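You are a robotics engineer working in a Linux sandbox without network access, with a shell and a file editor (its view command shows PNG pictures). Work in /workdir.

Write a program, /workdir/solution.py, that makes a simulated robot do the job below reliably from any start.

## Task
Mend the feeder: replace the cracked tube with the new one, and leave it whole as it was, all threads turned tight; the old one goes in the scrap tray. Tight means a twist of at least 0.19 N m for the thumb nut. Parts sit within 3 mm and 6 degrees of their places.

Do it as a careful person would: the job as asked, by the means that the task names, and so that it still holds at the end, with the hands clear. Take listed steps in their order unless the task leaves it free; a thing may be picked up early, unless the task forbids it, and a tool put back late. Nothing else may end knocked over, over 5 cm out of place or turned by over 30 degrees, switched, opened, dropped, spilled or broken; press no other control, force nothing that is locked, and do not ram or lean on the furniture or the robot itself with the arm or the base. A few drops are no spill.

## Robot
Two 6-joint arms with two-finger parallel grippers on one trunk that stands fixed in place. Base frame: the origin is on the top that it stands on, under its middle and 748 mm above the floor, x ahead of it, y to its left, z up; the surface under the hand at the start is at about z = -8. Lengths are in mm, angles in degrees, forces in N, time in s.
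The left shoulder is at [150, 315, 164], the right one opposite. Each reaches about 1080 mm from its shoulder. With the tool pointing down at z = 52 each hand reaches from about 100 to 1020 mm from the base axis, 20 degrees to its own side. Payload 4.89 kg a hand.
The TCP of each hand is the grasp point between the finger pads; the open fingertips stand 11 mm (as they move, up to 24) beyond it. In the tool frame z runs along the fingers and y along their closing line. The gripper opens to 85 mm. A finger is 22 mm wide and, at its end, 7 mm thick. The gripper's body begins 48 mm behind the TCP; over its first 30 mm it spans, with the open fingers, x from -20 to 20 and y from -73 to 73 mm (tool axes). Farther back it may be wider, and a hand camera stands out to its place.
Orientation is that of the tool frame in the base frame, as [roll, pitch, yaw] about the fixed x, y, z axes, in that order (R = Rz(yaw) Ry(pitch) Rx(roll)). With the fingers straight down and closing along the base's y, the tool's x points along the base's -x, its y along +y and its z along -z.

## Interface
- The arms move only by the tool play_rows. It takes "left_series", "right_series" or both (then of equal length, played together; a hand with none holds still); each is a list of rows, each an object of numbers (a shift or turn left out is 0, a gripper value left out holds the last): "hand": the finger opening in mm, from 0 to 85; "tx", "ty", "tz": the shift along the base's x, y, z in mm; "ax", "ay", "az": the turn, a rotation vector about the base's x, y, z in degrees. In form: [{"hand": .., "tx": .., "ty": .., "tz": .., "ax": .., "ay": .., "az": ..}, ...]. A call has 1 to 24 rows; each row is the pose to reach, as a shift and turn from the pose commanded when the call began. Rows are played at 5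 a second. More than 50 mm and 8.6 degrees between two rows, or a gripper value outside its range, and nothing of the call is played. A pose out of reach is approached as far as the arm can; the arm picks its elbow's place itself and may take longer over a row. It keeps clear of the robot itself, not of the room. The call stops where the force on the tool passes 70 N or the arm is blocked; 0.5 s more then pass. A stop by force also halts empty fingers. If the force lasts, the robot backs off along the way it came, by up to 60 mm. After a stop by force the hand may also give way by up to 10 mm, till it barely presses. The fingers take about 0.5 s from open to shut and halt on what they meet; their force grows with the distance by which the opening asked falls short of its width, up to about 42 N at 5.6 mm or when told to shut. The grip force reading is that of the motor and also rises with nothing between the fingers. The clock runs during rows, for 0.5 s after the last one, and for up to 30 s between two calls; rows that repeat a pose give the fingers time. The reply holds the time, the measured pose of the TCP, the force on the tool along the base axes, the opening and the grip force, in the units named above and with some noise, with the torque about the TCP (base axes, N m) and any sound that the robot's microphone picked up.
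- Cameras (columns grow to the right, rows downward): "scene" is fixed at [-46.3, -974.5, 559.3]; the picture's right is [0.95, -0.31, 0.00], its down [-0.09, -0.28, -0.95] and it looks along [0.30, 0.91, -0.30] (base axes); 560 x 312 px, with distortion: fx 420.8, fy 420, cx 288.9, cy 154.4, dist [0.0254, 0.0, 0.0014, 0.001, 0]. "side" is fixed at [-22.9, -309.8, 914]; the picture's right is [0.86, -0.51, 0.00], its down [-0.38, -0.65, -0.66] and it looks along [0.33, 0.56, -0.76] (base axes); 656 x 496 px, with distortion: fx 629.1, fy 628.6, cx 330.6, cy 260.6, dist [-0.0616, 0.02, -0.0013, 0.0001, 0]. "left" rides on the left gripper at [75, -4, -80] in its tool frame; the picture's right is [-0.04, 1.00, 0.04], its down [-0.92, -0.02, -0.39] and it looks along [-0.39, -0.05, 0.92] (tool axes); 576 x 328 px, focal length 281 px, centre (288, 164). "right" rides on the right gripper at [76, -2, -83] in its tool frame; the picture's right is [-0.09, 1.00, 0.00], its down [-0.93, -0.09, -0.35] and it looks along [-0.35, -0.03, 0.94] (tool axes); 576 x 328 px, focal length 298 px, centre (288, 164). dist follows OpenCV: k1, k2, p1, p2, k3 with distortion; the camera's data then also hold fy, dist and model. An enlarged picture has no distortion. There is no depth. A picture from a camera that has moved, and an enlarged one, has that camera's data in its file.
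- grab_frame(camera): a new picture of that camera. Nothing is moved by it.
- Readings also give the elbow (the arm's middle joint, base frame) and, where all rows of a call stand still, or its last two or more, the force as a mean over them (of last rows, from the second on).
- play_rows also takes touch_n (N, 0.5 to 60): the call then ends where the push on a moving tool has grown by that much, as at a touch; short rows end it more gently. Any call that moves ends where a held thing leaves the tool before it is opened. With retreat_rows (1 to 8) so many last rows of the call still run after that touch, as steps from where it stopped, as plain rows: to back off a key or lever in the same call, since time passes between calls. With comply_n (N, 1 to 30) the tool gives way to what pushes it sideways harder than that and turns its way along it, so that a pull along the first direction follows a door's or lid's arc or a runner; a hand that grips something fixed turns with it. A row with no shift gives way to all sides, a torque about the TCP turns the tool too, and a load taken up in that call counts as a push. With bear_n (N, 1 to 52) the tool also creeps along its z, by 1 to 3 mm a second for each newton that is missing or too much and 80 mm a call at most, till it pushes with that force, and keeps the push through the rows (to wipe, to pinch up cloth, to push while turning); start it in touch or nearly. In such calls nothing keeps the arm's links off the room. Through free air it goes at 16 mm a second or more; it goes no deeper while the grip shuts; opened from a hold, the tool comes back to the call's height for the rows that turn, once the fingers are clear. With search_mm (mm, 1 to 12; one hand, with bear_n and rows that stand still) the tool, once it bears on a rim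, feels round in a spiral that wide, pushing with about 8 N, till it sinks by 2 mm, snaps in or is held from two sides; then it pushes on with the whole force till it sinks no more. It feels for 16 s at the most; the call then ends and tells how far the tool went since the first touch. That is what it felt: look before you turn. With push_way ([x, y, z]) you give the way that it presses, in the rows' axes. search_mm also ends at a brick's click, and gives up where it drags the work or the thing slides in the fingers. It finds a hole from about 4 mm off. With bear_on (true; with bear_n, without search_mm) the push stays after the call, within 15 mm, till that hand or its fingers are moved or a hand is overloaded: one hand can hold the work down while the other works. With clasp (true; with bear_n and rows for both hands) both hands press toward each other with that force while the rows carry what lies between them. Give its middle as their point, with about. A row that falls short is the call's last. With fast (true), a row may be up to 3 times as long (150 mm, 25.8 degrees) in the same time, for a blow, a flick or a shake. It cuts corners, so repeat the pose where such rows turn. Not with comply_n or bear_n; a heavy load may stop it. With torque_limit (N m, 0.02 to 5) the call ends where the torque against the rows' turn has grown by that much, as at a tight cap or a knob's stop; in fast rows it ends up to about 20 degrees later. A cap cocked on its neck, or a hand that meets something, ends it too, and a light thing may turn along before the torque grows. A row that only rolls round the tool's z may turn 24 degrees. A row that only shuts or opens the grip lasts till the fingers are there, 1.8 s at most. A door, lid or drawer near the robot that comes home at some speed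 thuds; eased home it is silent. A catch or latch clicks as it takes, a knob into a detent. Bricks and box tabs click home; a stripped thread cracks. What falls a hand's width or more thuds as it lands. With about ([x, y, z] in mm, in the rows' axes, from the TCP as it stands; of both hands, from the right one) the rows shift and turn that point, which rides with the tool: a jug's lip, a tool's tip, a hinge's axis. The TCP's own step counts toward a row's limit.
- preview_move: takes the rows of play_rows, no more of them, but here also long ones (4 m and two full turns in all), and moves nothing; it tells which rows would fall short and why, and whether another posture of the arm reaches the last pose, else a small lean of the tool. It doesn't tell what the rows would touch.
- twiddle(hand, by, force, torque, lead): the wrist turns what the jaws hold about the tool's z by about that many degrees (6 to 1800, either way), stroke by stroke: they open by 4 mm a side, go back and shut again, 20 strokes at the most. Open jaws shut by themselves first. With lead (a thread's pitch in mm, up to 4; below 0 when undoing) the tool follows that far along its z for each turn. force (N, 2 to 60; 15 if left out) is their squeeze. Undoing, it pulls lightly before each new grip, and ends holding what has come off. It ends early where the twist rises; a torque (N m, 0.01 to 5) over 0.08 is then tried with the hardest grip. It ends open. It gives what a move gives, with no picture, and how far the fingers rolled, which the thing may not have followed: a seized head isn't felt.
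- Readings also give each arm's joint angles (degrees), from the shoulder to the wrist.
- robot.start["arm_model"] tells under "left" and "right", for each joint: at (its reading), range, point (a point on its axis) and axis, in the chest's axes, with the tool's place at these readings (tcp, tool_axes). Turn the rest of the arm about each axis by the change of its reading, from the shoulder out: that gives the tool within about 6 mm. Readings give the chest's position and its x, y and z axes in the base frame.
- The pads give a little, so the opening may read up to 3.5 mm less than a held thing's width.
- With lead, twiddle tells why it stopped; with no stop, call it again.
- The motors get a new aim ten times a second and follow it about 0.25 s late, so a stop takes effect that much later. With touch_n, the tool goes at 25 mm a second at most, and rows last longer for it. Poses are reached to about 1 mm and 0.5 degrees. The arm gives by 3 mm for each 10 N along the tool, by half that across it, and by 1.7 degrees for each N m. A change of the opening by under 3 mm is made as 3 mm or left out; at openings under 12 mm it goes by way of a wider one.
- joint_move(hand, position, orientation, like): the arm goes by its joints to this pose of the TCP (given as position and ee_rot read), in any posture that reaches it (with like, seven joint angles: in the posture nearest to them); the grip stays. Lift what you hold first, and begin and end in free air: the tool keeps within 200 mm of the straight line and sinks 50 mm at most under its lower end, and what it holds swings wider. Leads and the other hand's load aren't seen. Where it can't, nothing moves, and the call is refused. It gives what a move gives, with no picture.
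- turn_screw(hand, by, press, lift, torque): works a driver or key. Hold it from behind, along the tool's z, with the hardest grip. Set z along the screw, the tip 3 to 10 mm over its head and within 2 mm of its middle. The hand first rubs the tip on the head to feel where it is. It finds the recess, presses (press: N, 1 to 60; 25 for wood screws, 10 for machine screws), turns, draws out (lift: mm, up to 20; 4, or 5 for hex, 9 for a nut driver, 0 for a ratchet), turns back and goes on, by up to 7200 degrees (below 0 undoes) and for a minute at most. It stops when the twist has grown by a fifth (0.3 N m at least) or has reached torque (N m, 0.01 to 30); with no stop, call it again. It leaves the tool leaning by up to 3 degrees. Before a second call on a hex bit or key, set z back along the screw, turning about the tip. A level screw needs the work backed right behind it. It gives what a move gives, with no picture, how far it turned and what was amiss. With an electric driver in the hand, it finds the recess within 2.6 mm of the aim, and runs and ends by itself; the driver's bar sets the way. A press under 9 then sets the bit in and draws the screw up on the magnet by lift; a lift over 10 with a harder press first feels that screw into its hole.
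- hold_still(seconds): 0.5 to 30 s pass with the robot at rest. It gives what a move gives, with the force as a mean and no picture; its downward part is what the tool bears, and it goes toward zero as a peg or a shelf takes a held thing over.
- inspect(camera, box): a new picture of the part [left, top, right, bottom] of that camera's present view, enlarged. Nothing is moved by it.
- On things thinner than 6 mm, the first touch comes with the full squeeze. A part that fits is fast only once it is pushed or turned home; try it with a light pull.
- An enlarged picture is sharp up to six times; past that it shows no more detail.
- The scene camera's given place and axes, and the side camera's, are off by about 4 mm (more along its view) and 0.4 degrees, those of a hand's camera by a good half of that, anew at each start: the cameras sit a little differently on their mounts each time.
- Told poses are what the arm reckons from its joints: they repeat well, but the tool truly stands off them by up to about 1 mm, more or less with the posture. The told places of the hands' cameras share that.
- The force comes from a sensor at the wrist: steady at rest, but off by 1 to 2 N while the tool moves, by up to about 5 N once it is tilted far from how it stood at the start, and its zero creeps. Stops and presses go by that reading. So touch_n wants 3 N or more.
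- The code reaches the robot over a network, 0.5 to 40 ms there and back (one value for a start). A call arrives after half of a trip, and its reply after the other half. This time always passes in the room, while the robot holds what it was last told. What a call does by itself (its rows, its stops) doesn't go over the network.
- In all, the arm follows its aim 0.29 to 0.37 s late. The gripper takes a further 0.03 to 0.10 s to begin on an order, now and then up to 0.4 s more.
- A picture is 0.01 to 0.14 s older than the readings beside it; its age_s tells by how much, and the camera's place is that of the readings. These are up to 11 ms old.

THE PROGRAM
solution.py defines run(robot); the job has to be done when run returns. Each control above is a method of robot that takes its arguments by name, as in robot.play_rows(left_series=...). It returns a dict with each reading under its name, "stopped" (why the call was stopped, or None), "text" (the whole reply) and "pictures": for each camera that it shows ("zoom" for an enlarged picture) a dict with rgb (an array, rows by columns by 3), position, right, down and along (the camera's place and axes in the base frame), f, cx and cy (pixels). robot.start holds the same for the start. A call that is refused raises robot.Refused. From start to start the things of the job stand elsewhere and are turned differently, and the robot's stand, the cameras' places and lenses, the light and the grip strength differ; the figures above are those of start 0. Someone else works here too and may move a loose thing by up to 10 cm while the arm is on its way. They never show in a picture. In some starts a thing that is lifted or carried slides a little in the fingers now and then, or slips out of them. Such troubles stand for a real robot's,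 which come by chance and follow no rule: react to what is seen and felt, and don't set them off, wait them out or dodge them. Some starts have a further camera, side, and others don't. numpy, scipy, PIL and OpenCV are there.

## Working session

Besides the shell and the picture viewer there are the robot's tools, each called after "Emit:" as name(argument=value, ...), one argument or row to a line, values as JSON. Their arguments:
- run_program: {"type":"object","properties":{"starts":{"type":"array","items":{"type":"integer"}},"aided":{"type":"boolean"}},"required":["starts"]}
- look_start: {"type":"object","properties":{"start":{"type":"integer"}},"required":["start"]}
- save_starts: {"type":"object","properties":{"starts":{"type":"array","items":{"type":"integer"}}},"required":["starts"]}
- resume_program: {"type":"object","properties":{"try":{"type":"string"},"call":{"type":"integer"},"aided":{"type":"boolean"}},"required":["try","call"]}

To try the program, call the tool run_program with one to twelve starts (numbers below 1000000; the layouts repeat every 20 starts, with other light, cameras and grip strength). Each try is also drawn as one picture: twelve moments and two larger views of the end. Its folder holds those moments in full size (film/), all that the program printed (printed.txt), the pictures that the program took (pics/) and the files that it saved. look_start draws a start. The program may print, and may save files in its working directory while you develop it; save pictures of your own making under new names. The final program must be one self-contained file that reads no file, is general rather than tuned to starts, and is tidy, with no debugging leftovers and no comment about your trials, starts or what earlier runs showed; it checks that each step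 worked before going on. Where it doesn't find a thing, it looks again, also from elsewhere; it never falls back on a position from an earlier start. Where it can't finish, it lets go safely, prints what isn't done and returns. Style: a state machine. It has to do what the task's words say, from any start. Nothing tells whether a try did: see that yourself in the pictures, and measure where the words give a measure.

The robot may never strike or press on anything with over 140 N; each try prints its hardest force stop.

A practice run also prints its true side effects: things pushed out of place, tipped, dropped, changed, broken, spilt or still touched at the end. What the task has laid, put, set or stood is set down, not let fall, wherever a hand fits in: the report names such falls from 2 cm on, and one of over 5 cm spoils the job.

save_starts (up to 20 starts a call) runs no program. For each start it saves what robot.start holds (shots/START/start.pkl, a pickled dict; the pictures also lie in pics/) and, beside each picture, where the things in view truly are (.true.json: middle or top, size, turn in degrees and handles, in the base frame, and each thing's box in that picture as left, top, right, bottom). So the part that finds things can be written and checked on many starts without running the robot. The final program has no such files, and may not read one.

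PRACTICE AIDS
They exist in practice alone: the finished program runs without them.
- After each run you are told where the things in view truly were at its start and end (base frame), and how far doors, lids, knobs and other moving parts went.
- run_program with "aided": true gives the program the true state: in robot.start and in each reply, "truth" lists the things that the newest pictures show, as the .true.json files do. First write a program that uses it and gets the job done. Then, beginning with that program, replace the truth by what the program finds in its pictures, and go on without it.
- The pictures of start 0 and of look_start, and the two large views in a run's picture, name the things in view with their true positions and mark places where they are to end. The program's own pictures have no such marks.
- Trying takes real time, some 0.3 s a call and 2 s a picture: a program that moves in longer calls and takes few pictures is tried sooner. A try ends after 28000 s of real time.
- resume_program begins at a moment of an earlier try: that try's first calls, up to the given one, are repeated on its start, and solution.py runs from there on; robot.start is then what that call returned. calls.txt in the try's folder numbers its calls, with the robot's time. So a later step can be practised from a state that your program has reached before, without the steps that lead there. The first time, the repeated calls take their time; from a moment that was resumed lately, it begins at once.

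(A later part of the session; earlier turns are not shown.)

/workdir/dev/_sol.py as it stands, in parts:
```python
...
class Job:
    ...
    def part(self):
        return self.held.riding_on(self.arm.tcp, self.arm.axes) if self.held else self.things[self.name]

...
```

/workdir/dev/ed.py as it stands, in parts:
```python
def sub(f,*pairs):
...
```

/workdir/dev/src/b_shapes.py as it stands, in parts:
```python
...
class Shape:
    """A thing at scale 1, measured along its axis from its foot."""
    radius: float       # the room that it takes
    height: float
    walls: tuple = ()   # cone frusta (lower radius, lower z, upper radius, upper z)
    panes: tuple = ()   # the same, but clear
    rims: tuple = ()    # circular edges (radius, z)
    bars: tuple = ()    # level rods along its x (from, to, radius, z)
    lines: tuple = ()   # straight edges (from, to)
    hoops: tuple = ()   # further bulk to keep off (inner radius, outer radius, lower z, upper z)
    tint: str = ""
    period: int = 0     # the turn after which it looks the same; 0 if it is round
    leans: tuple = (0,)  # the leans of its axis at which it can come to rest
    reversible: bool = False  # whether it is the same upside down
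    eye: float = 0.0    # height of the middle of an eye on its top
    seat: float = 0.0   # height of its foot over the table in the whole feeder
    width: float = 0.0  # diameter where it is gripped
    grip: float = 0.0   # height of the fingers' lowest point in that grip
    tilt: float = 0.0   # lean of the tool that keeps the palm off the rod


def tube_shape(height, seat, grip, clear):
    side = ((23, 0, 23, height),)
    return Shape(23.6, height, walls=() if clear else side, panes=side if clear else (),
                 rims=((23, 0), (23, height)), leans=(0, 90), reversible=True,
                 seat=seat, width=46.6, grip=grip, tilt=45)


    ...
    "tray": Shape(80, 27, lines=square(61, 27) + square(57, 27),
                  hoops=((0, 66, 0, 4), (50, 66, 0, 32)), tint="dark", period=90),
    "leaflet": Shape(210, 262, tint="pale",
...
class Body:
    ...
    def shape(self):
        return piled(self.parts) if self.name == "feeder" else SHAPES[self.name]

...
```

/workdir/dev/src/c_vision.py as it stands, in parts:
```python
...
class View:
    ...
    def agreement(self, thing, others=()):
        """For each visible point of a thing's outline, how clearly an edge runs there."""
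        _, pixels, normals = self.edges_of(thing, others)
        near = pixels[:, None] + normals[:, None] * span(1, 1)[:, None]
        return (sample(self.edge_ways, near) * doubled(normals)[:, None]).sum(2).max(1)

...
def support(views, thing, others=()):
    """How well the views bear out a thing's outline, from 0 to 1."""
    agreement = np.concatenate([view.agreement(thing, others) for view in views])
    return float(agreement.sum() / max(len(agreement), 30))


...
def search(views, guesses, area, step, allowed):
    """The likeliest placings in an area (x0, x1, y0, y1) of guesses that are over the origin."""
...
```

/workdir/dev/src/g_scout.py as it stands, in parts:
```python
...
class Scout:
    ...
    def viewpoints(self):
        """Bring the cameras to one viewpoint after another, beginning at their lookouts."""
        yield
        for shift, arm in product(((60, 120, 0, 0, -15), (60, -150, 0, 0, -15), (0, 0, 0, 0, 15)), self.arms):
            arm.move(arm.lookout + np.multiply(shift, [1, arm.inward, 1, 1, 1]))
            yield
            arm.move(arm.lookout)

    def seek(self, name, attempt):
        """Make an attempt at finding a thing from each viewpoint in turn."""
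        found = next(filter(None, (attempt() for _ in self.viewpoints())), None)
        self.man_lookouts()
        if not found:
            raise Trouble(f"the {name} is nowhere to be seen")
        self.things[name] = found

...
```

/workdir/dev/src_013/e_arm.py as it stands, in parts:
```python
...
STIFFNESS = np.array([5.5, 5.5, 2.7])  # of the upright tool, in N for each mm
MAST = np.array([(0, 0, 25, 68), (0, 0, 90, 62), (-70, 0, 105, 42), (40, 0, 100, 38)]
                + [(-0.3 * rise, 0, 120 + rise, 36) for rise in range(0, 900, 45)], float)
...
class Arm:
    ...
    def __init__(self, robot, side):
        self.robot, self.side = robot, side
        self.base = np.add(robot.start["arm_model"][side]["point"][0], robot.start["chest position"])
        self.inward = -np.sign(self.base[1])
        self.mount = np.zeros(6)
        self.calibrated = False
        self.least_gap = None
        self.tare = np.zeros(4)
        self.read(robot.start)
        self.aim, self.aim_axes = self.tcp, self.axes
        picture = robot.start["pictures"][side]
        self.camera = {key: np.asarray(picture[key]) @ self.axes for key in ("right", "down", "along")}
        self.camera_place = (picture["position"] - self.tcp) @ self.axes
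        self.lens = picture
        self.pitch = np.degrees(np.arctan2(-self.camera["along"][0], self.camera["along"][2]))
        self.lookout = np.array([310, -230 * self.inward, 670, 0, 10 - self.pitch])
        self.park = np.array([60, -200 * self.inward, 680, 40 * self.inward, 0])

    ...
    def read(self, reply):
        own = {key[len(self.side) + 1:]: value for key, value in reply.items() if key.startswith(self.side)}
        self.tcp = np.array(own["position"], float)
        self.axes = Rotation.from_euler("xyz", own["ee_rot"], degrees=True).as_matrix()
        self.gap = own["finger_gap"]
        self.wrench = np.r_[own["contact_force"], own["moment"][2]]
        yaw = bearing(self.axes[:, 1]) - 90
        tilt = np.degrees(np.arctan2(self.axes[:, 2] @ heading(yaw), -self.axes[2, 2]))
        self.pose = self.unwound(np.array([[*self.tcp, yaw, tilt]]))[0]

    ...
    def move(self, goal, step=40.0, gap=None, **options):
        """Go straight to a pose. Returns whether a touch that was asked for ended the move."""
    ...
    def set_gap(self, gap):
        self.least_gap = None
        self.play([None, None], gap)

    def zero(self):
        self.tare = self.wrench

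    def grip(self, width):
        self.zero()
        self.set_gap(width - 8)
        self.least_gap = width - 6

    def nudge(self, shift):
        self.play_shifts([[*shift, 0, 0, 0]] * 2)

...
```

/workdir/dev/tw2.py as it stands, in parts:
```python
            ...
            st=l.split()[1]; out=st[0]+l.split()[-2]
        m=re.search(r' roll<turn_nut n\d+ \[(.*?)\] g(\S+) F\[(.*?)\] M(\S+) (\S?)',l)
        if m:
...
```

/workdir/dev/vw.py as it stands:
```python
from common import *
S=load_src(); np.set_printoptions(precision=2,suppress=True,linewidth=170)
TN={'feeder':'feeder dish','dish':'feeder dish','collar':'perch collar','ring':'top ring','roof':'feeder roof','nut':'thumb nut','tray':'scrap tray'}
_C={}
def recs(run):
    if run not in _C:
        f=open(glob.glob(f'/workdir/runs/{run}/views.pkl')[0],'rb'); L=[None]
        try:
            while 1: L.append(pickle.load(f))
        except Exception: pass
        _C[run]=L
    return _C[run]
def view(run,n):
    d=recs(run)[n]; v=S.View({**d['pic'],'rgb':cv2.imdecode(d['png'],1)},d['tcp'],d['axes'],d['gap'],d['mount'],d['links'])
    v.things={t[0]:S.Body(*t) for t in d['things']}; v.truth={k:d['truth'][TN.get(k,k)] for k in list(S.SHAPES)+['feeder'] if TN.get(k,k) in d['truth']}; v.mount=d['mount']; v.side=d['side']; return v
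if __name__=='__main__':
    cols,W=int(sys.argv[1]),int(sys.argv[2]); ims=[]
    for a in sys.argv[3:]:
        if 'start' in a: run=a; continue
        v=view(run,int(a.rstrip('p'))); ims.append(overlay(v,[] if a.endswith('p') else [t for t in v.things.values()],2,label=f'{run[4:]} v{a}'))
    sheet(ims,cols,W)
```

```bash
cd /workdir/dev && grep -m8 "new tube" ../runs/015_start63/log.txt | cut -c1-100; python3 vw.py 3 600 015_start63 57p 57 26p; cat ../runs/01[135]_*/log.txt | grep -E "sight v[0-9]+ 0\.[3-6][0-9] " | awk '{print $4, substr($3,1,3)}' | sort | uniq -c | tr '\n' ';'
```

```text
  sight v9 0.64 new tube mid [ 390.7 -272.7   29. ] lean 0.0 yaw 0 moved [-1.3  3.3  0. ] 
  sight v10 0.56 new tube mid [ 390.5 -275.1   29. ] lean 0.0 yaw 0 moved [-1.5  0.9  0. ] 
  sight v11 0.20 new tube mid [ 254.9 -139.8   29. ] lean 0.0 yaw 0 moved [-1.1  4.2  0. ] 
  sight v12 0.23 new tube mid [ 253.6 -134.8   29. ] lean 0.0 yaw 0 moved [-2.4  9.2  0. ] 
  sight v13 0.18 new tube mid [ 182.9 -404.1   29. ] lean 0.0 yaw 0 moved [ -1.1 -12.1   0. ] 
  sight v14 0.19 new tube mid [ 182.4 -384.    29. ] lean 0.0 yaw 0 moved [-1.6  8.   0. ] 
  sight v15 0.18 new tube mid [315.9 247.3  29. ] lean 0.0 yaw 0 moved [-4.1 -0.7  0. ] 
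  sight v16 0.23 new tube mid [316.8 236.1  29. ] lean 0.0 yaw 0 moved [ -3.2 -11.9   0. ] 
      5 feeder 0.5;     45 feeder 0.6;      3 new 0.3;      1 new 0.4;      5 new 0.5;     18 new 0.6;      1 nut 0.3;      2 nut 0.5;      9 nut 0.6;      2 short 0.5;      4 short 0.6;      2 tray 0.5;     13 tray 0.6;
```

View /workdir/dev/t.png

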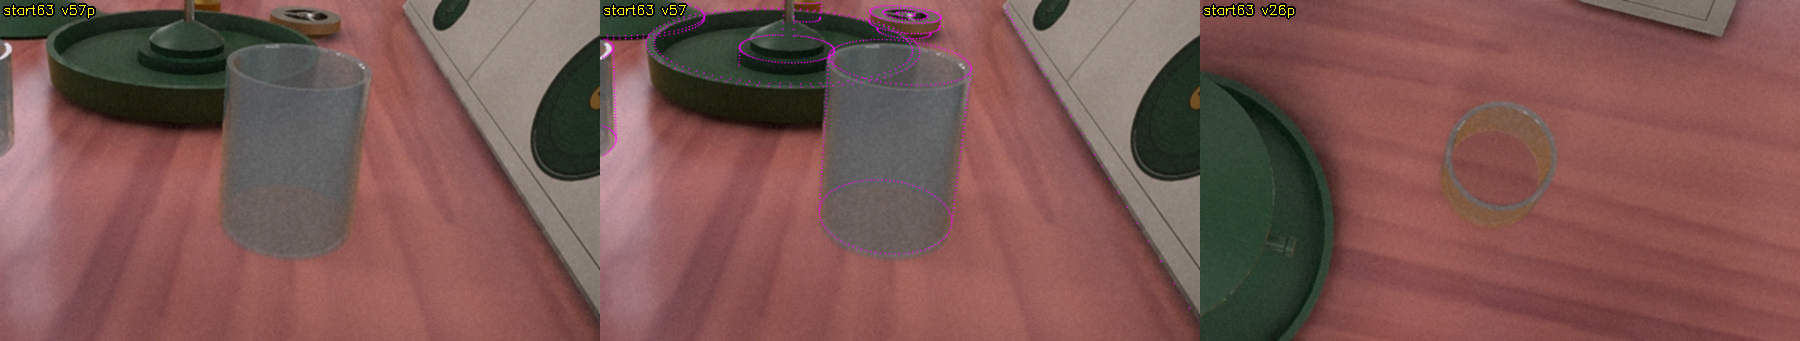

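```bash
cd /workdir/dev && cat > su.py <<'E'
import re,glob,numpy as np,sys
from collections import defaultdict
D=defaultdict(list)
for f in sorted(glob.glob(f'/workdir/runs/{sys.argv[1]}/log.txt')):
    for l in open(f):
        m=re.match(r'  sight v(\d+) (\S+) ([a-z ]+) mid \[(.*?)\] lean (\S+).*moved \[(.*?)\](?: TRUE \[(.*?)\].*tilt (\S+))?',l)
        if not m: continue
        s=float(m[2]); p=np.array(m[4].split(),float)
        k='?' if not m[7] else 'F' if np.linalg.norm((p-np.array(m[7].split(','),float))[:2])>12 else 'T' if abs(float(m[8])-float(m[5]))<8 else 'L'
        D[m[3],k].append(round(s*100))
for (n,k),v in sorted(D.items()):
    v=sorted(v); print(n,k,len(v),v[:10] if k=='T' else v[-10:] if k!='?' else [x for x in v if 27<x<66])
E
python3 su.py '01[1-5]_*'
```

```text
collar ? 57 [28, 28, 31, 34, 34, 36, 37, 37, 38, 39, 41, 41, 41, 43]
collar F 48 [42, 43, 45, 45, 45, 45, 45, 46, 47, 50]
collar T 77 [52, 53, 55, 61, 75, 77, 78, 80, 81, 81]
cracked tube ? 64 [28, 32, 32, 33, 34, 35, 37, 43, 45, 45, 47, 56, 60, 61, 62, 62, 63, 64, 64, 64, 65]
cracked tube F 46 [36, 36, 36, 38, 40, 41, 44, 45, 51, 55]
cracked tube T 84 [53, 54, 55, 62, 64, 68, 69, 71, 72, 84]
feeder ? 246 [51, 60, 63, 64, 65, 65, 65]
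feeder T 471 [5, 7, 7, 7, 7, 9, 9, 10, 12, 52]
new tube ? 58 [28, 29, 31, 33, 53, 56, 56, 57, 57, 62, 62, 63, 63, 64, 65]
new tube F 29 [29, 32, 36, 38, 53, 71, 75, 81, 81, 92]
new tube T 123 [41, 62, 62, 62, 62, 63, 64, 64, 64, 65]
nut ? 44 []
nut F 40 [61, 61, 61, 62, 62, 62, 62, 62, 62, 63]
nut L 16 [60, 60, 61, 61, 61, 63, 63, 64, 65, 67]
nut T 136 [58, 59, 60, 60, 61, 62, 62, 62, 62, 62]
ring ? 38 []
ring F 24 [47, 47, 49, 50, 51, 51, 54, 58, 58, 60]
ring L 4 [97, 97, 97, 98]
ring T 80 [89, 89, 90, 90, 90, 90, 91, 91, 91, 91]
roof ? 38 []
roof F 16 [19, 20, 20, 20, 21, 21, 22, 22, 23, 23]
roof T 91 [77, 79, 79, 80, 80, 81, 81, 82, 82, 83]
short tube ? 57 [29, 37, 37, 58, 59, 60, 61]
short tube F 12 [24, 24, 26, 26, 30, 30, 31, 32, 37, 38]
short tube T 81 [64, 70, 71, 72, 74, 74, 74, 75, 76, 76]
tray ? 152 [58, 60, 61, 61, 61, 63, 65]
tray T 23 [58, 62, 65, 66, 67, 68, 68, 69, 69, 69]
```

```bash
cd /workdir/dev && ./lg 015_start58 684 712 120 | sed 's/roll<turn_nut//' | cut -c1-90; echo; ./lg 015_start67 395 409 120 | sed 's/roll<turn_nut//' | cut -c1-90
```

```text
 r#684 t914 l nudge<threaded n2 [219.4 146.6 202.2 -130.3 0.3] g26.8 F[-0.2 -0.1 -0.2] M-0
 r#685 t915 l set_gap<let_go n2 [219.4 146.6 202.2 -130.3 0.3] g39.5 F[-0.1 -0.1 -0.3] M0.
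 r#686 t918 l roll<regrip n12 [219.4 146.5 201.7 129.6 -0.] g39.5 F[0. 0.1 -0.2] M0.01 
 r#687 t919 l regrip<screw n1 [220. 146.8 201.6 129.4 -0.2] g39.5 F[0.1 -0.4 -0.1] M0.01 
 r#688 t920 l set_gap<grip n2 [219.5 146.9 202.1 129.4 -0.2] g27.3 F[-0.3 -0.3 -0.1] M-0.0
 r#689 t922 l nudge<bear n2 [219.5 146.9 202.1 129.4 -0.2] g27.3 F[-0.6 0.3 2.5] M-0.06 
 r#690 t923 l nudge<bear n2 [219.5 146.9 202.1 129.4 -0.2] g27.3 F[-1.6 1.5 6.] M-0.01 
 r#691 t924 l  n1 [219.5 146.9 202. 109.6 -0.2] g27.3 F[-0.2 0.4 5.9] M0.14 
STATE tighten nut #691 t924
 r#692 t924 l  n1 [219.5 146.8 202. 106.8 -0.2] g27.3 F[-2.7 3.3 11.3] M0.16 
 r#693 t925 l  n1 [219.6 146.8 202. 103.6 -0.2] g27.3 F[-2.2 0.9 7.5] M-0.14 
 r#694 t926 l  n1 [219.8 146.6 202. 100.8 -0.2] g27.3 F[1. -0.8 5.8] M0.19 
 r#695 t927 l  n1 [219.8 146.9 202. 97.8 -0.3] g27.3 F[0.4 0.8 9.5] M0.04 
 r#696 t928 l  n1 [219.9 146.5 201.9 94.5 0.] g27.3 F[-3.7 -0.1 5.4] M-0.06 
 r#697 t928 l  n1 [219.5 147.1 201.9 91.8 -0.1] g27.3 F[3.4 -2.9 -0.3] M-0.04 
 r#698 t929 l  n1 [219.5 146.9 201.8 88.7 -0.1] g27.3 F[1.1 -1.3 3.5] M0.12 
 r#699 t930 l  n1 [219.7 146.7 201.8 85.6 -0.1] g27.3 F[-0.7 1.9 10.7] M0.01 
 r#700 t931 l  n1 [219.6 146.9 201.7 82.6 -0.1] g27.3 F[0.4 -0.7 0.6] M0.08 
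 r#701 t932 l  n1 [219.4 147.2 201.7 79.7 -0.2] g27.3 F[1.1 0.5 8.6] M0.16 
 r#702 t933 l  n1 [219.7 146.7 201.6 76.6 0.1] g27.3 F[-4.6 2.5 11.] M-0.01 
 r#703 t934 l  n1 [219.4 147.2 201.6 73.7 0.] g27.3 F[0. -0.6 8.1] M0.27 
 r#704 t934 l  n1 [219.2 146.9 201.3 71.8 0.] g27.3 F[1.2 0.7 9.2] M0.19 
 r#705 t935 l  n1 [219.3 146.8 201.3 69.9 0.] g27.3 F[0.5 0.3 10.3] M0.13 
 r#706 t936 l  n1 [219.5 146.9 201.2 67.9 -0.1] g27.3 F[3. -1.4 2.] M0.08 
 r#707 t937 l  n1 [219.5 146.8 201.2 65.7 -0.1] g27.3 F[-2.3 2.5 16.4] M0.02 
 r#708 t938 l  n1 [219.5 146.7 201.1 63.7 -0.] g27.3 F[-3.8 3.5 12.3] M-0.02 
 r#709 t938 l  n1 [219.6 146.6 201.1 61.7 -0.] g27.3 F[-3.2 2.5 12.4] M0.02 
STATE leave_mounted nut #709 t938
 r#710 t940 l nudge<bear n2 [218.6 147.6 201.1 61.5 -0.] g27.3 F[-0.9 0.5 -17.7] M-0.06 
 r#711 t942 l nudge<bear n2 [219.4 147. 200.8 61.6 -0.] g27.3 F[-3.7 2.8 6.8] M0.01 
 r#712 t943 l nudge<bear n2 [218.4 147.5 201. 61.6 -0.] g27.3 F[-2.1 1.2 2.8] M0.00 

 r#395 t617 r  n1 [230.4 -166.7 184. 113.8 0.] g24.0 F[-1. -1. 5.4] M0.02 
 r#396 t618 r  n1 [230.6 -166.9 183.8 93.9 -0.] g24.0 F[-1. -1.1 5.6] M0.01 
 r#397 t619 r  n1 [230.8 -167. 183.7 73.7 -0.] g24.0 F[-1.4 -1.3 6.] M0.08 
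 r#398 t620 r  n1 [231. -167.1 183.7 54.1 0.1] g24.0 F[-2.1 2.3 5.2] M0.19 
STATE tighten nut #398 t620
 r#399 t621 r  n1 [231. -167.1 183.7 51.2 0.1] g24.0 F[-2.3 -1.9 6.4] M0.21 
 r#400 t622 r  n1 [231. -167.1 183.7 48.9 0.1] g24.0 F[-1.6 -1.6 5.3] M0.23 
 r#401 t622 r  n1 [231. -167.2 183.7 47.1 0.1] g24.0 F[-1.6 -0.6 4.8] M0.25 
 r#402 t623 r  n1 [231. -167.1 183.7 45.1 0.1] g24.0 F[-1.1 -2. 6.2] M-0.02 
 r#403 t624 r  n1 [231.1 -167.1 183.7 43.1 0.1] g24.0 F[-1.5 -2.5 7.] M0.08 
 r#404 t625 r  n1 [231.2 -167.1 183.7 41.3 0.2] g24.0 F[-1. -0.4 3.6] M0.30 
 r#405 t626 r  n1 [231.5 -167. 183.7 39.1 0.2] g24.0 F[-1. -2.1 6.3] M0.07 
 r#406 t627 r  n1 [231.4 -167. 183.7 37.3 0.1] g24.0 F[2.1 -0.3 4.5] M0.33 
 r#407 t628 r  n1 [231.4 -166.9 183.6 34.9 0.2] g24.0 F[-1.3 -2.4 6.5] M0.08 
STATE leave_mounted nut #407 t628
 r#408 t629 r nudge<bear n2 [231.4 -168.2 183.6 34.4 0.3] g24.0 F[2.1 1.9 0.1] M-0.02 
 r#409 t630 r set_gap<let_go n2 [231.4 -168.2 184.6 34.4 -0.2] g46.0 F[-0.2 0. 0.1] M0.00 
```

```bash
cd /workdir/dev
cat > ../solution.py <<'E'
import numpy as np
def run(robot):
    def p(tag,rows,**k):
        r=robot.play_rows(left_series=rows,**k)
        print(tag,round(r['left_position'][2],1),round(r['left_ee_rot'][2]),np.round(r['left_contact_force']).astype(int).tolist(),r['left_moment'][2],(r['stopped'] or '')[:20],end=' | ')
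        return r
    r=p('still',[{},{}]); print([k for k in r if k.startswith('left')]); print(r['text'][:500])
    for i in range(3): p('t',[{'az':-3,'tz':-3/360}])
    for i in range(3): p('s1',[{}])
    for i in range(3): p('s3',[{}]*3)
    for i in range(6): p('t3',[{'az':-3}]*3)
E
```

```text
(no output)
```

Emit:
resume_program(
  try="015_start58",
  call=691,
)

```text
start 58: the program ran to its end; ended at 941 s after 16 calls; force stops 0; side effects: feeder nut is still touched; picture: runs/016_start58/film.png
truly, at the start (base frame, mm): feeder dish middle [218.0, 151.0, 91.0], turned -101.0 degrees; new tube middle [210.0, -50.0, 26.0], turned 38.0 degrees; perch collar middle [218.0, 151.0, 81.0], turned -101.0 degrees; short tube middle [218.0, 151.0, 109.0], turned -101.0 degrees; feeder roof middle [218.0, 151.0, 153.0], turned -101.0 degrees; thumb nut middle [218.0, 151.0, 190.0], turned -101.0 degrees; cracked tube middle [218.0, 151.0, 45.0], turned -101.0 degrees; scrap tray top [284.0, 377.0, -2.0], turned -81.0 degrees; bird seed carton middle [563.0, 525.0, 58.0], turned 147.0 degrees; leaflet middle [517.0, 161.0, 131.0], turned -87.0 degrees; scrap tray middle [284.0, 377.0, 9.0], turned -81.0 degrees
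truly, at the end (base frame, mm): feeder dish middle [219.0, 147.0, 91.0], turned -111.0 degrees; new tube middle [220.0, 147.0, 45.0], turned 7.0 degrees; perch collar middle [219.0, 147.0, 81.0], turned -112.0 degrees; short tube middle [219.0, 146.0, 108.0], turned -112.0 degrees; feeder roof middle [219.0, 147.0, 152.0], turned -112.0 degrees; thumb nut middle [219.0, 147.0, 190.0], turned -54.0 degrees; cracked tube middle [286.0, 375.0, 30.0], turned -100.0 degrees; scrap tray top [284.0, 377.0, -2.0], turned -81.0 degrees; scrap tray middle [284.0, 377.0, 9.0], turned -81.0 degrees; leaflet middle [517.0, 161.0, 131.0], turned -87.0 degrees
still 201.7 -71 [2, 2, 7] 0.09  | ['left_position', 'left_ee_rot', 'left_contact_force', 'left_mean force', 'left_moment', 'left_finger_gap', 'left_finger_force', 'left_joint angles', 'left_elbow', "left joints allow a turn about the tool's z of"]
clock: 924.6
left_position: [219.7, 146.4, 201.7]
left_ee_rot: [-179.6, -0.2, -70.6]
left_contact_force: [1.6, 1.6, 6.7]
left_mean force: [-1.28, 1.26, 8.26]
left_moment: [0.13, 0.05, 0.09]
left_finger_gap: 27.3
left_finger_force: 83.5
left_joint angles: [34.8, -27.1, 0.0, 131.8, 105.0, 90.2, 144.2]
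left_elbow: [-103.1, 525.2, 542.0]
right_position: [59.7, -201.1, 680.6]
right_ee_rot: [179.9, 0.0, -140.0]
right_contact_force: [-0.6, 0.6, -0.2]
right_mean force: [-0.51, 0.91, -0.06]
right_moment:
t 201.7 -73 [-4, -2, 9] -0.08  | t 201.7 -76 [-3, 0, 7] -0.04  | t 201.6 -79 [-4, -2, 6] -0.02  | s1 201.5 -79 [-4, -1, 6] -0.06  | s1 201.4 -79 [3, -2, 0] 0.0  | s1 201.3 -79 [4, -1, 3] 0.1  | s3 201.2 -79 [-4, -1, 7] 0.0  | s3 201.1 -79 [4, -1, 0] 0.03  | s3 200.9 -79 [-1, 0, 9] -0.06  | t3 200.8 -82 [3, -3, 0] -0.03  | t3 200.7 -85 [-1, -1, 2] -0.02  | t3 200.6 -88 [1, -2, 0] 0.03  | t3 200.4 -92 [3, -2, 0] 0.03  | t3 200.4 -94 [-3, -1, 3] -0.1  | t3 200.3 -97 [-5, 1, 6] 0.0  |
```

```bash
cd /workdir/dev && cat > xp.py <<'E'
import numpy as np
SIDE='left'
def run(robot):
    def c(rows,**k): return robot.play_rows(**{SIDE+'_series':rows},**k)
    def f(r): return f"{r[SIDE+'_moment'][2]:.2f}({r[SIDE+'_contact_force'][2]:.0f})".replace('0.','.')
    def still(tag,n=4):
        R=[c([{}]) for i in range(n)]; r=R[-1]
        print(tag,r[SIDE+'_position'][2],round(r[SIDE+'_ee_rot'][2]),r[SIDE+'_finger_gap'],r[SIDE+'_finger_force'],*map(f,R))
    def gap(g): c([{'hand':g},{}])
    def mv(**k): return c([k,k])
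    def turns(n,a=-3): print('  turn',*[f(c([{'az':a,'tz':a/360}])) for i in range(n)])
E
cp xp.py ../solution.py; cat >> ../solution.py <<'E'
    still('asis')
    mv(tz=2.2); still('nopress')
    gap(39); still('open',2)
    gap(19); still('regrip')
    gap(39); gap(24); still('soft')
    mv(tz=-2.2); still('softpress')
    turns(5)
    gap(39); mv(tz=2.2); mv(az=20); gap(19); still('hard+20')
    mv(tz=-2.2); still('press')
    turns(10); still('end')
E
```

```text
(no output)
```

Emit:
resume_program(
  try="015_start58",
  call=691,
)

```text
start 58: the program ran to its end; ended at 979 s after 60 calls; force stops 0; side effects: feeder nut is still touched; picture: runs/017_start58/film.png
truly, at the start (base frame, mm): feeder dish middle [218.0, 151.0, 91.0], turned -101.0 degrees; new tube middle [210.0, -50.0, 26.0], turned 38.0 degrees; perch collar middle [218.0, 151.0, 81.0], turned -101.0 degrees; short tube middle [218.0, 151.0, 109.0], turned -101.0 degrees; feeder roof middle [218.0, 151.0, 153.0], turned -101.0 degrees; thumb nut middle [218.0, 151.0, 190.0], turned -101.0 degrees; cracked tube middle [218.0, 151.0, 45.0], turned -101.0 degrees; scrap tray top [284.0, 377.0, -2.0], turned -81.0 degrees; bird seed carton middle [563.0, 525.0, 58.0], turned 147.0 degrees; leaflet middle [517.0, 161.0, 131.0], turned -87.0 degrees; scrap tray middle [284.0, 377.0, 9.0], turned -81.0 degrees
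truly, at the end (base frame, mm): feeder dish middle [219.0, 147.0, 91.0], turned -124.0 degrees; new tube middle [219.0, 147.0, 45.0], turned -5.0 degrees; perch collar middle [218.0, 147.0, 81.0], turned -125.0 degrees; short tube middle [218.0, 146.0, 108.0], turned -124.0 degrees; feeder roof middle [219.0, 147.0, 152.0], turned -125.0 degrees; thumb nut middle [219.0, 147.0, 190.0], turned -71.0 degrees; cracked tube middle [286.0, 375.0, 30.0], turned -100.0 degrees; scrap tray top [284.0, 377.0, -2.0], turned -81.0 degrees; scrap tray middle [284.0, 377.0, 9.0], turned -81.0 degrees; leaflet middle [517.0, 161.0, 131.0], turned -87.0 degrees
asis 201.7 -71 27.3 83.1 .06(8) .08(5) -.08(8) -.04(9)
nopress 201.8 -71 27.3 83.0 -.03(4) -.04(1) -.06(0) -.06(1)
open 201.8 -71 39.3 0.2 -.01(-0) -.01(0)
regrip 201.9 -70 27.3 83.2 -.03(3) -.06(2) .01(2) .05(0)
soft 201.9 -70 27.3 32.4 .12(0) .12(-0) .02(-0) -.12(-0)
softpress 201.9 -70 27.3 32.3 .05(9) -.10(8) -.08(8) -.02(8)
  turn .17(7) .20(8) .23(8) .29(7) .34(8)
hard+20 201.3 -65 26.5 83.3 .07(0) .00(-0) .07(-0) -.02(-4)
press 201.0 -65 26.5 82.5 -.10(10) .08(4) .14(4) .02(1)
  turn .05(2) .01(7) .17(1) .03(1) -.07(0) .03(-0) .15(5) -.03(4) .02(12) .02(-0)
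end 200.3 -95 26.5 82.9 .01(-1) .14(2) .07(1) -.05(5)
```

```bash
cd /workdir/dev; cp xp.py ../solution.py; cat >> ../solution.py <<'E'
    mv(tz=2.2); gap(39); gap(22.7); still('45N')
    mv(tz=-2.7); still('press')
    turns(7); still('end')
    mv(tz=2.7); gap(39); gap(23); mv(tz=-2.7); still('again',2); turns(4); turns(14,3)
E
```

```text
(no output)
```

Emit:
resume_program(
  try="015_start58",
  call=691,
)

```text
start 58: the program ran to its end; ended at 965 s after 47 calls; force stops 0; side effects: feeder nut is still touched; picture: runs/018_start58/film.png
truly, at the start (base frame, mm): feeder dish middle [218.0, 151.0, 91.0], turned -101.0 degrees; new tube middle [210.0, -50.0, 26.0], turned 38.0 degrees; perch collar middle [218.0, 151.0, 81.0], turned -101.0 degrees; short tube middle [218.0, 151.0, 109.0], turned -101.0 degrees; feeder roof middle [218.0, 151.0, 153.0], turned -101.0 degrees; thumb nut middle [218.0, 151.0, 190.0], turned -101.0 degrees; cracked tube middle [218.0, 151.0, 45.0], turned -101.0 degrees; scrap tray top [284.0, 377.0, -2.0], turned -81.0 degrees; bird seed carton middle [563.0, 525.0, 58.0], turned 147.0 degrees; leaflet middle [517.0, 161.0, 131.0], turned -87.0 degrees; scrap tray middle [284.0, 377.0, 9.0], turned -81.0 degrees
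truly, at the end (base frame, mm): feeder dish middle [220.0, 147.0, 91.0], turned -109.0 degrees; new tube middle [220.0, 147.0, 45.0], turned 10.0 degrees; perch collar middle [220.0, 147.0, 81.0], turned -109.0 degrees; short tube middle [220.0, 146.0, 109.0], turned -109.0 degrees; feeder roof middle [220.0, 147.0, 153.0], turned -109.0 degrees; thumb nut middle [220.0, 147.0, 190.0], turned -17.0 degrees; cracked tube middle [286.0, 375.0, 30.0], turned -100.0 degrees; scrap tray top [284.0, 377.0, -2.0], turned -81.0 degrees; scrap tray middle [284.0, 377.0, 9.0], turned -81.0 degrees; leaflet middle [517.0, 161.0, 131.0], turned -87.0 degrees
45N 201.8 -71 27.3 47.2 .09(0) .00(0) -.09(1) .10(1)
press 201.7 -71 27.3 47.2 .11(8) -.11(7) .11(7) -.12(7)
  turn .16(8) .20(8) .23(7) .21(7) .13(9) .10(9) .39(7)
end 201.6 -92 27.3 47.6 .36(8) .29(10) -.22(6) .18(6)
again 201.6 -92 27.3 41.0 .12(10) .20(8)
  turn .43(8) .31(8) .40(6) .31(9)
  turn -.40(10) -.32(10) -.30(9) -.24(10) -.12(6) -.21(8) -.17(8) -.15(8) -.14(8) -.11(8) .00(10) -.08(9) -.09(9) -.08(8)
```

```bash
cd /workdir/dev && sed "s/^SIDE=.*/SIDE='right'/" xp.py > ../solution.py; cat >> ../solution.py <<'E'
    still('asis',2)
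    def press(F):
        r=c([{}])
        for _ in range(2):
            e=r['right_contact_force'][2]-F
            if abs(e)>2.2: r=mv(tz=e/2.7)
    o=[]
    for i in range(10):
        press(9); o.append(f(c([{'az':6,'tz':6/360}])))
    print('undo',*o); still('loose',1)
    mv(tz=3); gap(38); gap(20.3); still('soft',1); o=[]
    for i in range(26):
        press(9); o.append(f(c([{'az':-4,'tz':-4/360}])))
    print('do',*o); still('end',1)
    mv(tz=3); gap(38); gap(0); still('shut',1)
E
```

```text
(no output)
```

Emit:
resume_program(
  try="015_start63",
  call=36,
)

```text
start 63: the program ran to its end; ended at 131 s after 98 calls; force stops 0; side effects: feeder roof is still touched; feeder nut is still touched; picture: runs/019_start63/film.png
truly, at the start (base frame, mm): feeder dish middle [349.0, -131.0, 87.0], turned -58.0 degrees; new tube middle [390.0, -275.0, 28.0], turned 86.0 degrees; perch collar middle [349.0, -131.0, 79.0], turned -58.0 degrees; short tube middle [349.0, -131.0, 103.0], turned -58.0 degrees; feeder roof middle [349.0, -131.0, 143.0], turned -58.0 degrees; thumb nut middle [349.0, -131.0, 178.0], turned -58.0 degrees; cracked tube middle [349.0, -131.0, 46.0], turned -58.0 degrees; scrap tray top [347.0, 152.0, 4.0], turned -83.0 degrees; leaflet middle [600.0, -175.0, 139.0], turned -100.0 degrees; scrap tray middle [347.0, 152.0, 13.0], turned -83.0 degrees
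truly, at the end (base frame, mm): feeder dish middle [353.0, -139.0, 87.0], turned -58.0 degrees; new tube middle [390.0, -275.0, 28.0], turned 86.0 degrees; perch collar middle [353.0, -139.0, 79.0], turned -58.0 degrees; short tube middle [353.0, -139.0, 103.0], turned -58.0 degrees; feeder roof middle [353.0, -139.0, 143.0], turned -58.0 degrees; thumb nut middle [353.0, -139.0, 178.0], turned -57.0 degrees; cracked tube middle [353.0, -139.0, 46.0], turned -58.0 degrees; scrap tray top [347.0, 152.0, 4.0], turned -83.0 degrees; leaflet middle [600.0, -175.0, 139.0], turned -100.0 degrees; scrap tray middle [347.0, 152.0, 13.0], turned -83.0 degrees
asis 190.4 42 24.5 37.0 .03(0) .01(0)
undo -.07(7) -.21(4) -.17(8) -.25(5) -.25(9) -.19(7) -.13(4) -.03(9) -.09(8) -.33(8)
loose 186.2 101 23.9 29.3 -.28(8)
soft 186.4 102 23.9 16.4 -.01(0)
do .17(10) .27(10) .16(8) .16(7) .08(7) .14(6) .12(7) .11(6) .13(7) .08(7) .08(6) .03(6) .15(7) .20(9) .20(6) .16(8) .16(6) .10(7) .05(10) .03(10) .05(10) -.01(7) -.01(7) .01(7) .03(7) .01(8)
end 175.9 28 24.8 21.6 .02(8)
shut 175.9 28 24.8 51.8 -.01(0)
```

```bash
cd /workdir/dev && for f in ../runs/01[1-4]_*; do echo $(grep -m1 "sight.*nut mid" $f/log.txt | grep -o "yaw [-0-9]*" | head -1) $(grep -m1 "sight.*collar mid" $f/log.txt | grep -o "yaw [-0-9]*"| head -1); done | awk 'NF==4{d=($2-$4+450)%180-90; printf "%d ", d}'; echo
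python3 - <<'E'
from ed import sub
sub('src/b_shapes.py','''    tint: str = ""
''','''    tint: str = ""
    clarity: float = 1.0  # how distinct its edges are in pictures
''',"leans=(0, 90), reversible=True,\n                 seat=seat","clarity=0.8 if clear else 1.0, leans=(0, 90), reversible=True,\n                 seat=seat",
'tint="dark", period=90','tint="dark", clarity=0.85, period=90')
sub('src/c_vision.py',"return float(agreement.sum() / max(len(agreement), 30))","return float(agreement.sum() / max(len(agreement), 30)) / thing.shape.clarity",
'''                                        for view in views])
            evidence''','''                                        for view in views]) / part.shape.clarity
            evidence''')
sub('src/e_arm.py','''MAST = np''','''GRIP, HARD_GRIP = 42.0, 70.0
MAST = np''','''        self.least_gap = None
        self.tare''','''        self.least_gap = None    # while a part is held: the opening below which it is gone
        self.squeeze_rate = 7.0  # grip force for each mm that the opening asked falls short
        self.tare''','''        self.gap = own["finger_gap"]
''','''        self.gap, self.squeeze = own["finger_gap"], own["finger_force"]
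''',('    def grip(self, width):','    def nudge'),'''    def grip(self, width, force):
        """Shut the fingers with about this force, and tell whether they hold something of this width."""
        self.zero()
        asked = width - np.clip(force / self.squeeze_rate, 4.5, 14)
        self.set_gap(asked)
        if not max(asked + 2, width - 5) < self.gap < width + 3:
            return False
        self.squeeze_rate = max(self.squeeze, 1) / (self.gap - asked)
        self.least_gap = max(asked + 1.5, width - 6)
        return True

''')
sub('src/g_scout.py',('        for shift, arm in product(((60','    def seek'),'''        for shift in VIEW_SHIFTS:
            leader_first = sorted(self.arms, key=lambda arm: arm.inward * shift[1])
            for arm in leader_first:
                arm.move(arm.lookout + shift)
            try:
                yield
            finally:
                for arm in leader_first[::-1]:
                    arm.move(arm.lookout)

''')
E
grep -n "least_gap" src/*.py
```

```text
0 -2 0 0 -1 1 0 0 1 -2 -1 -1 -2 -1 0 1 1 -1 0 0 -83 -2 -5 0 1 -1 1 
src/e_arm.py:47:        self.least_gap = None    # while a part is held: the opening below which it is gone
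src/e_arm.py:149:        if self.least_gap is not None and self.gap < self.least_gap:
src/e_arm.py:150:            self.least_gap = None
src/e_arm.py:171:        self.least_gap = None
src/e_arm.py:185:        self.least_gap = max(asked + 1.5, width - 6)
src/h_job.py:476:        if self.held and not arm.least_gap:
src/h_job.py:489:        elif arm.least_gap:
src/h_job.py:490:            arm.set_gap(arm.least_gap + 28)
```

```bash
cd /workdir/dev && for f in ../runs/01[1-4]_*; do echo $f $(grep -m1 "sight.*nut mid" $f/log.txt | grep -o "yaw [-0-9]*" | head -1) $(grep -m1 "sight.*collar mid" $f/log.txt | grep -o "yaw [-0-9]*"); done | awk 'NF>4{d=($3-$5+450)%180-90; if(d*d>20) print}'; python3 - <<'E'
import re,glob
from collections import defaultdict
W={'nut':24,'roof':23.8,'ring':51.6,'collar':51.6}; D=defaultdict(list)
for f in glob.glob('/workdir/runs/01[35]_*/log.txt'):
    st=None
    for l in open(f):
        m=re.search(r'register .*\] (\d\.\d+) \[\[',l)
        if m: k=float(m[1])
        m=re.match(r'STATE (\w+) ([a-zN ]+) #',l)
        if m: st,n=m[1],m[2]
        m=re.search(r'\] g(\S+) F',l)
        if m and st in('lift','mount'): D[n].append(round(float(m[1])-W.get(n,46.6)*k,1))
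for n,v in D.items(): v=sorted(set(v)); print(n,v[:4],v[-1])
E
```

```text
../runs/014_start0 yaw 70 yaw 153 yaw -27
../runs/014_start13 yaw -82 yaw -77 yaw -77
nut [-0.7, -0.5, -0.4, -0.3] 0.3
roof [-1.0, -0.9, -0.7, -0.6] 0.5
ring [-1.9, -1.7, -1.6, -1.4] 0.4
short tube [-0.5, -0.3, -0.2, -0.1] 1.1
collar [-1.5, -1.3, -1.1, -1.0] 0.3
cracked tube [-0.2, -0.1, 0.0, 0.2] 0.9
new tube [-0.5, -0.4, -0.2, -0.1] 1.0
```

```bash
cd /workdir/dev && python3 - <<'E'
import sys; sys.argv=['x']
from vw import *
last=None
for n,d in enumerate(recs('014_start0')[1:70],1):
    y=[d['truth'].get(k,{}).get('yaw') for k in ('feeder dish','perch collar','short tube','feeder roof')]
    if y[1] is not None and y[1]!=last: print(n,y); last=y[1]
E
grep -E "DROP|STATE (lift|unscrew)|sight v(1[0-9]|2[0-9]) " ../runs/014_start0/log.txt | cut -c1-70 | head -14
```

```text
1 [-110.0, -110.0, -110.0, -110.0]
28 [-27.0, -27.0, -27.0, -28.0]
64 [-27.0, -31.0, -70.0, -35.0]
  sight v10 0.18 new tube mid [447.4 271.3  24.8] lean 0.0 yaw 0 moved
  sight v11 0.36 new tube mid [459.6 279.1  24.8] lean 0.0 yaw 0 moved
  sight v12 0.32 new tube mid [ 253.6 -107.6   24.8] lean 0.0 yaw 0 mo
  sight v13 0.25 new tube mid [ 252.1 -107.8   24.8] lean 0.0 yaw 0 mo
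  sight v14 0.53 new tube mid [181.  463.9  24.8] lean 0.0 yaw 0 moved
  sight v15 0.28 new tube mid [188.8 447.2  24.8] lean 0.0 yaw 0 moved
  sight v21 0.92 nut mid [209.  157.4 166.5] lean 0.0 yaw 70 moved [-0
STATE unscrew nut #36 t48
STATE lift nut #94 t151
  sight v22 0.81 feeder mid [209.1 157.   77.5] lean 0.0 yaw 70 moved 
  sight v23 0.83 tray mid [228.3 360.3   5.3] lean 0.0 yaw 8 moved [ 1
  sight v24 0.76 new tube mid [307.7 -21.4  19.8] lean 0.0 yaw 0 moved
  sight v27 0.87 nut mid [206.2 157.6 166.5] lean 0.0 yaw 70 moved [-2
STATE unscrew nut #109 t175
```

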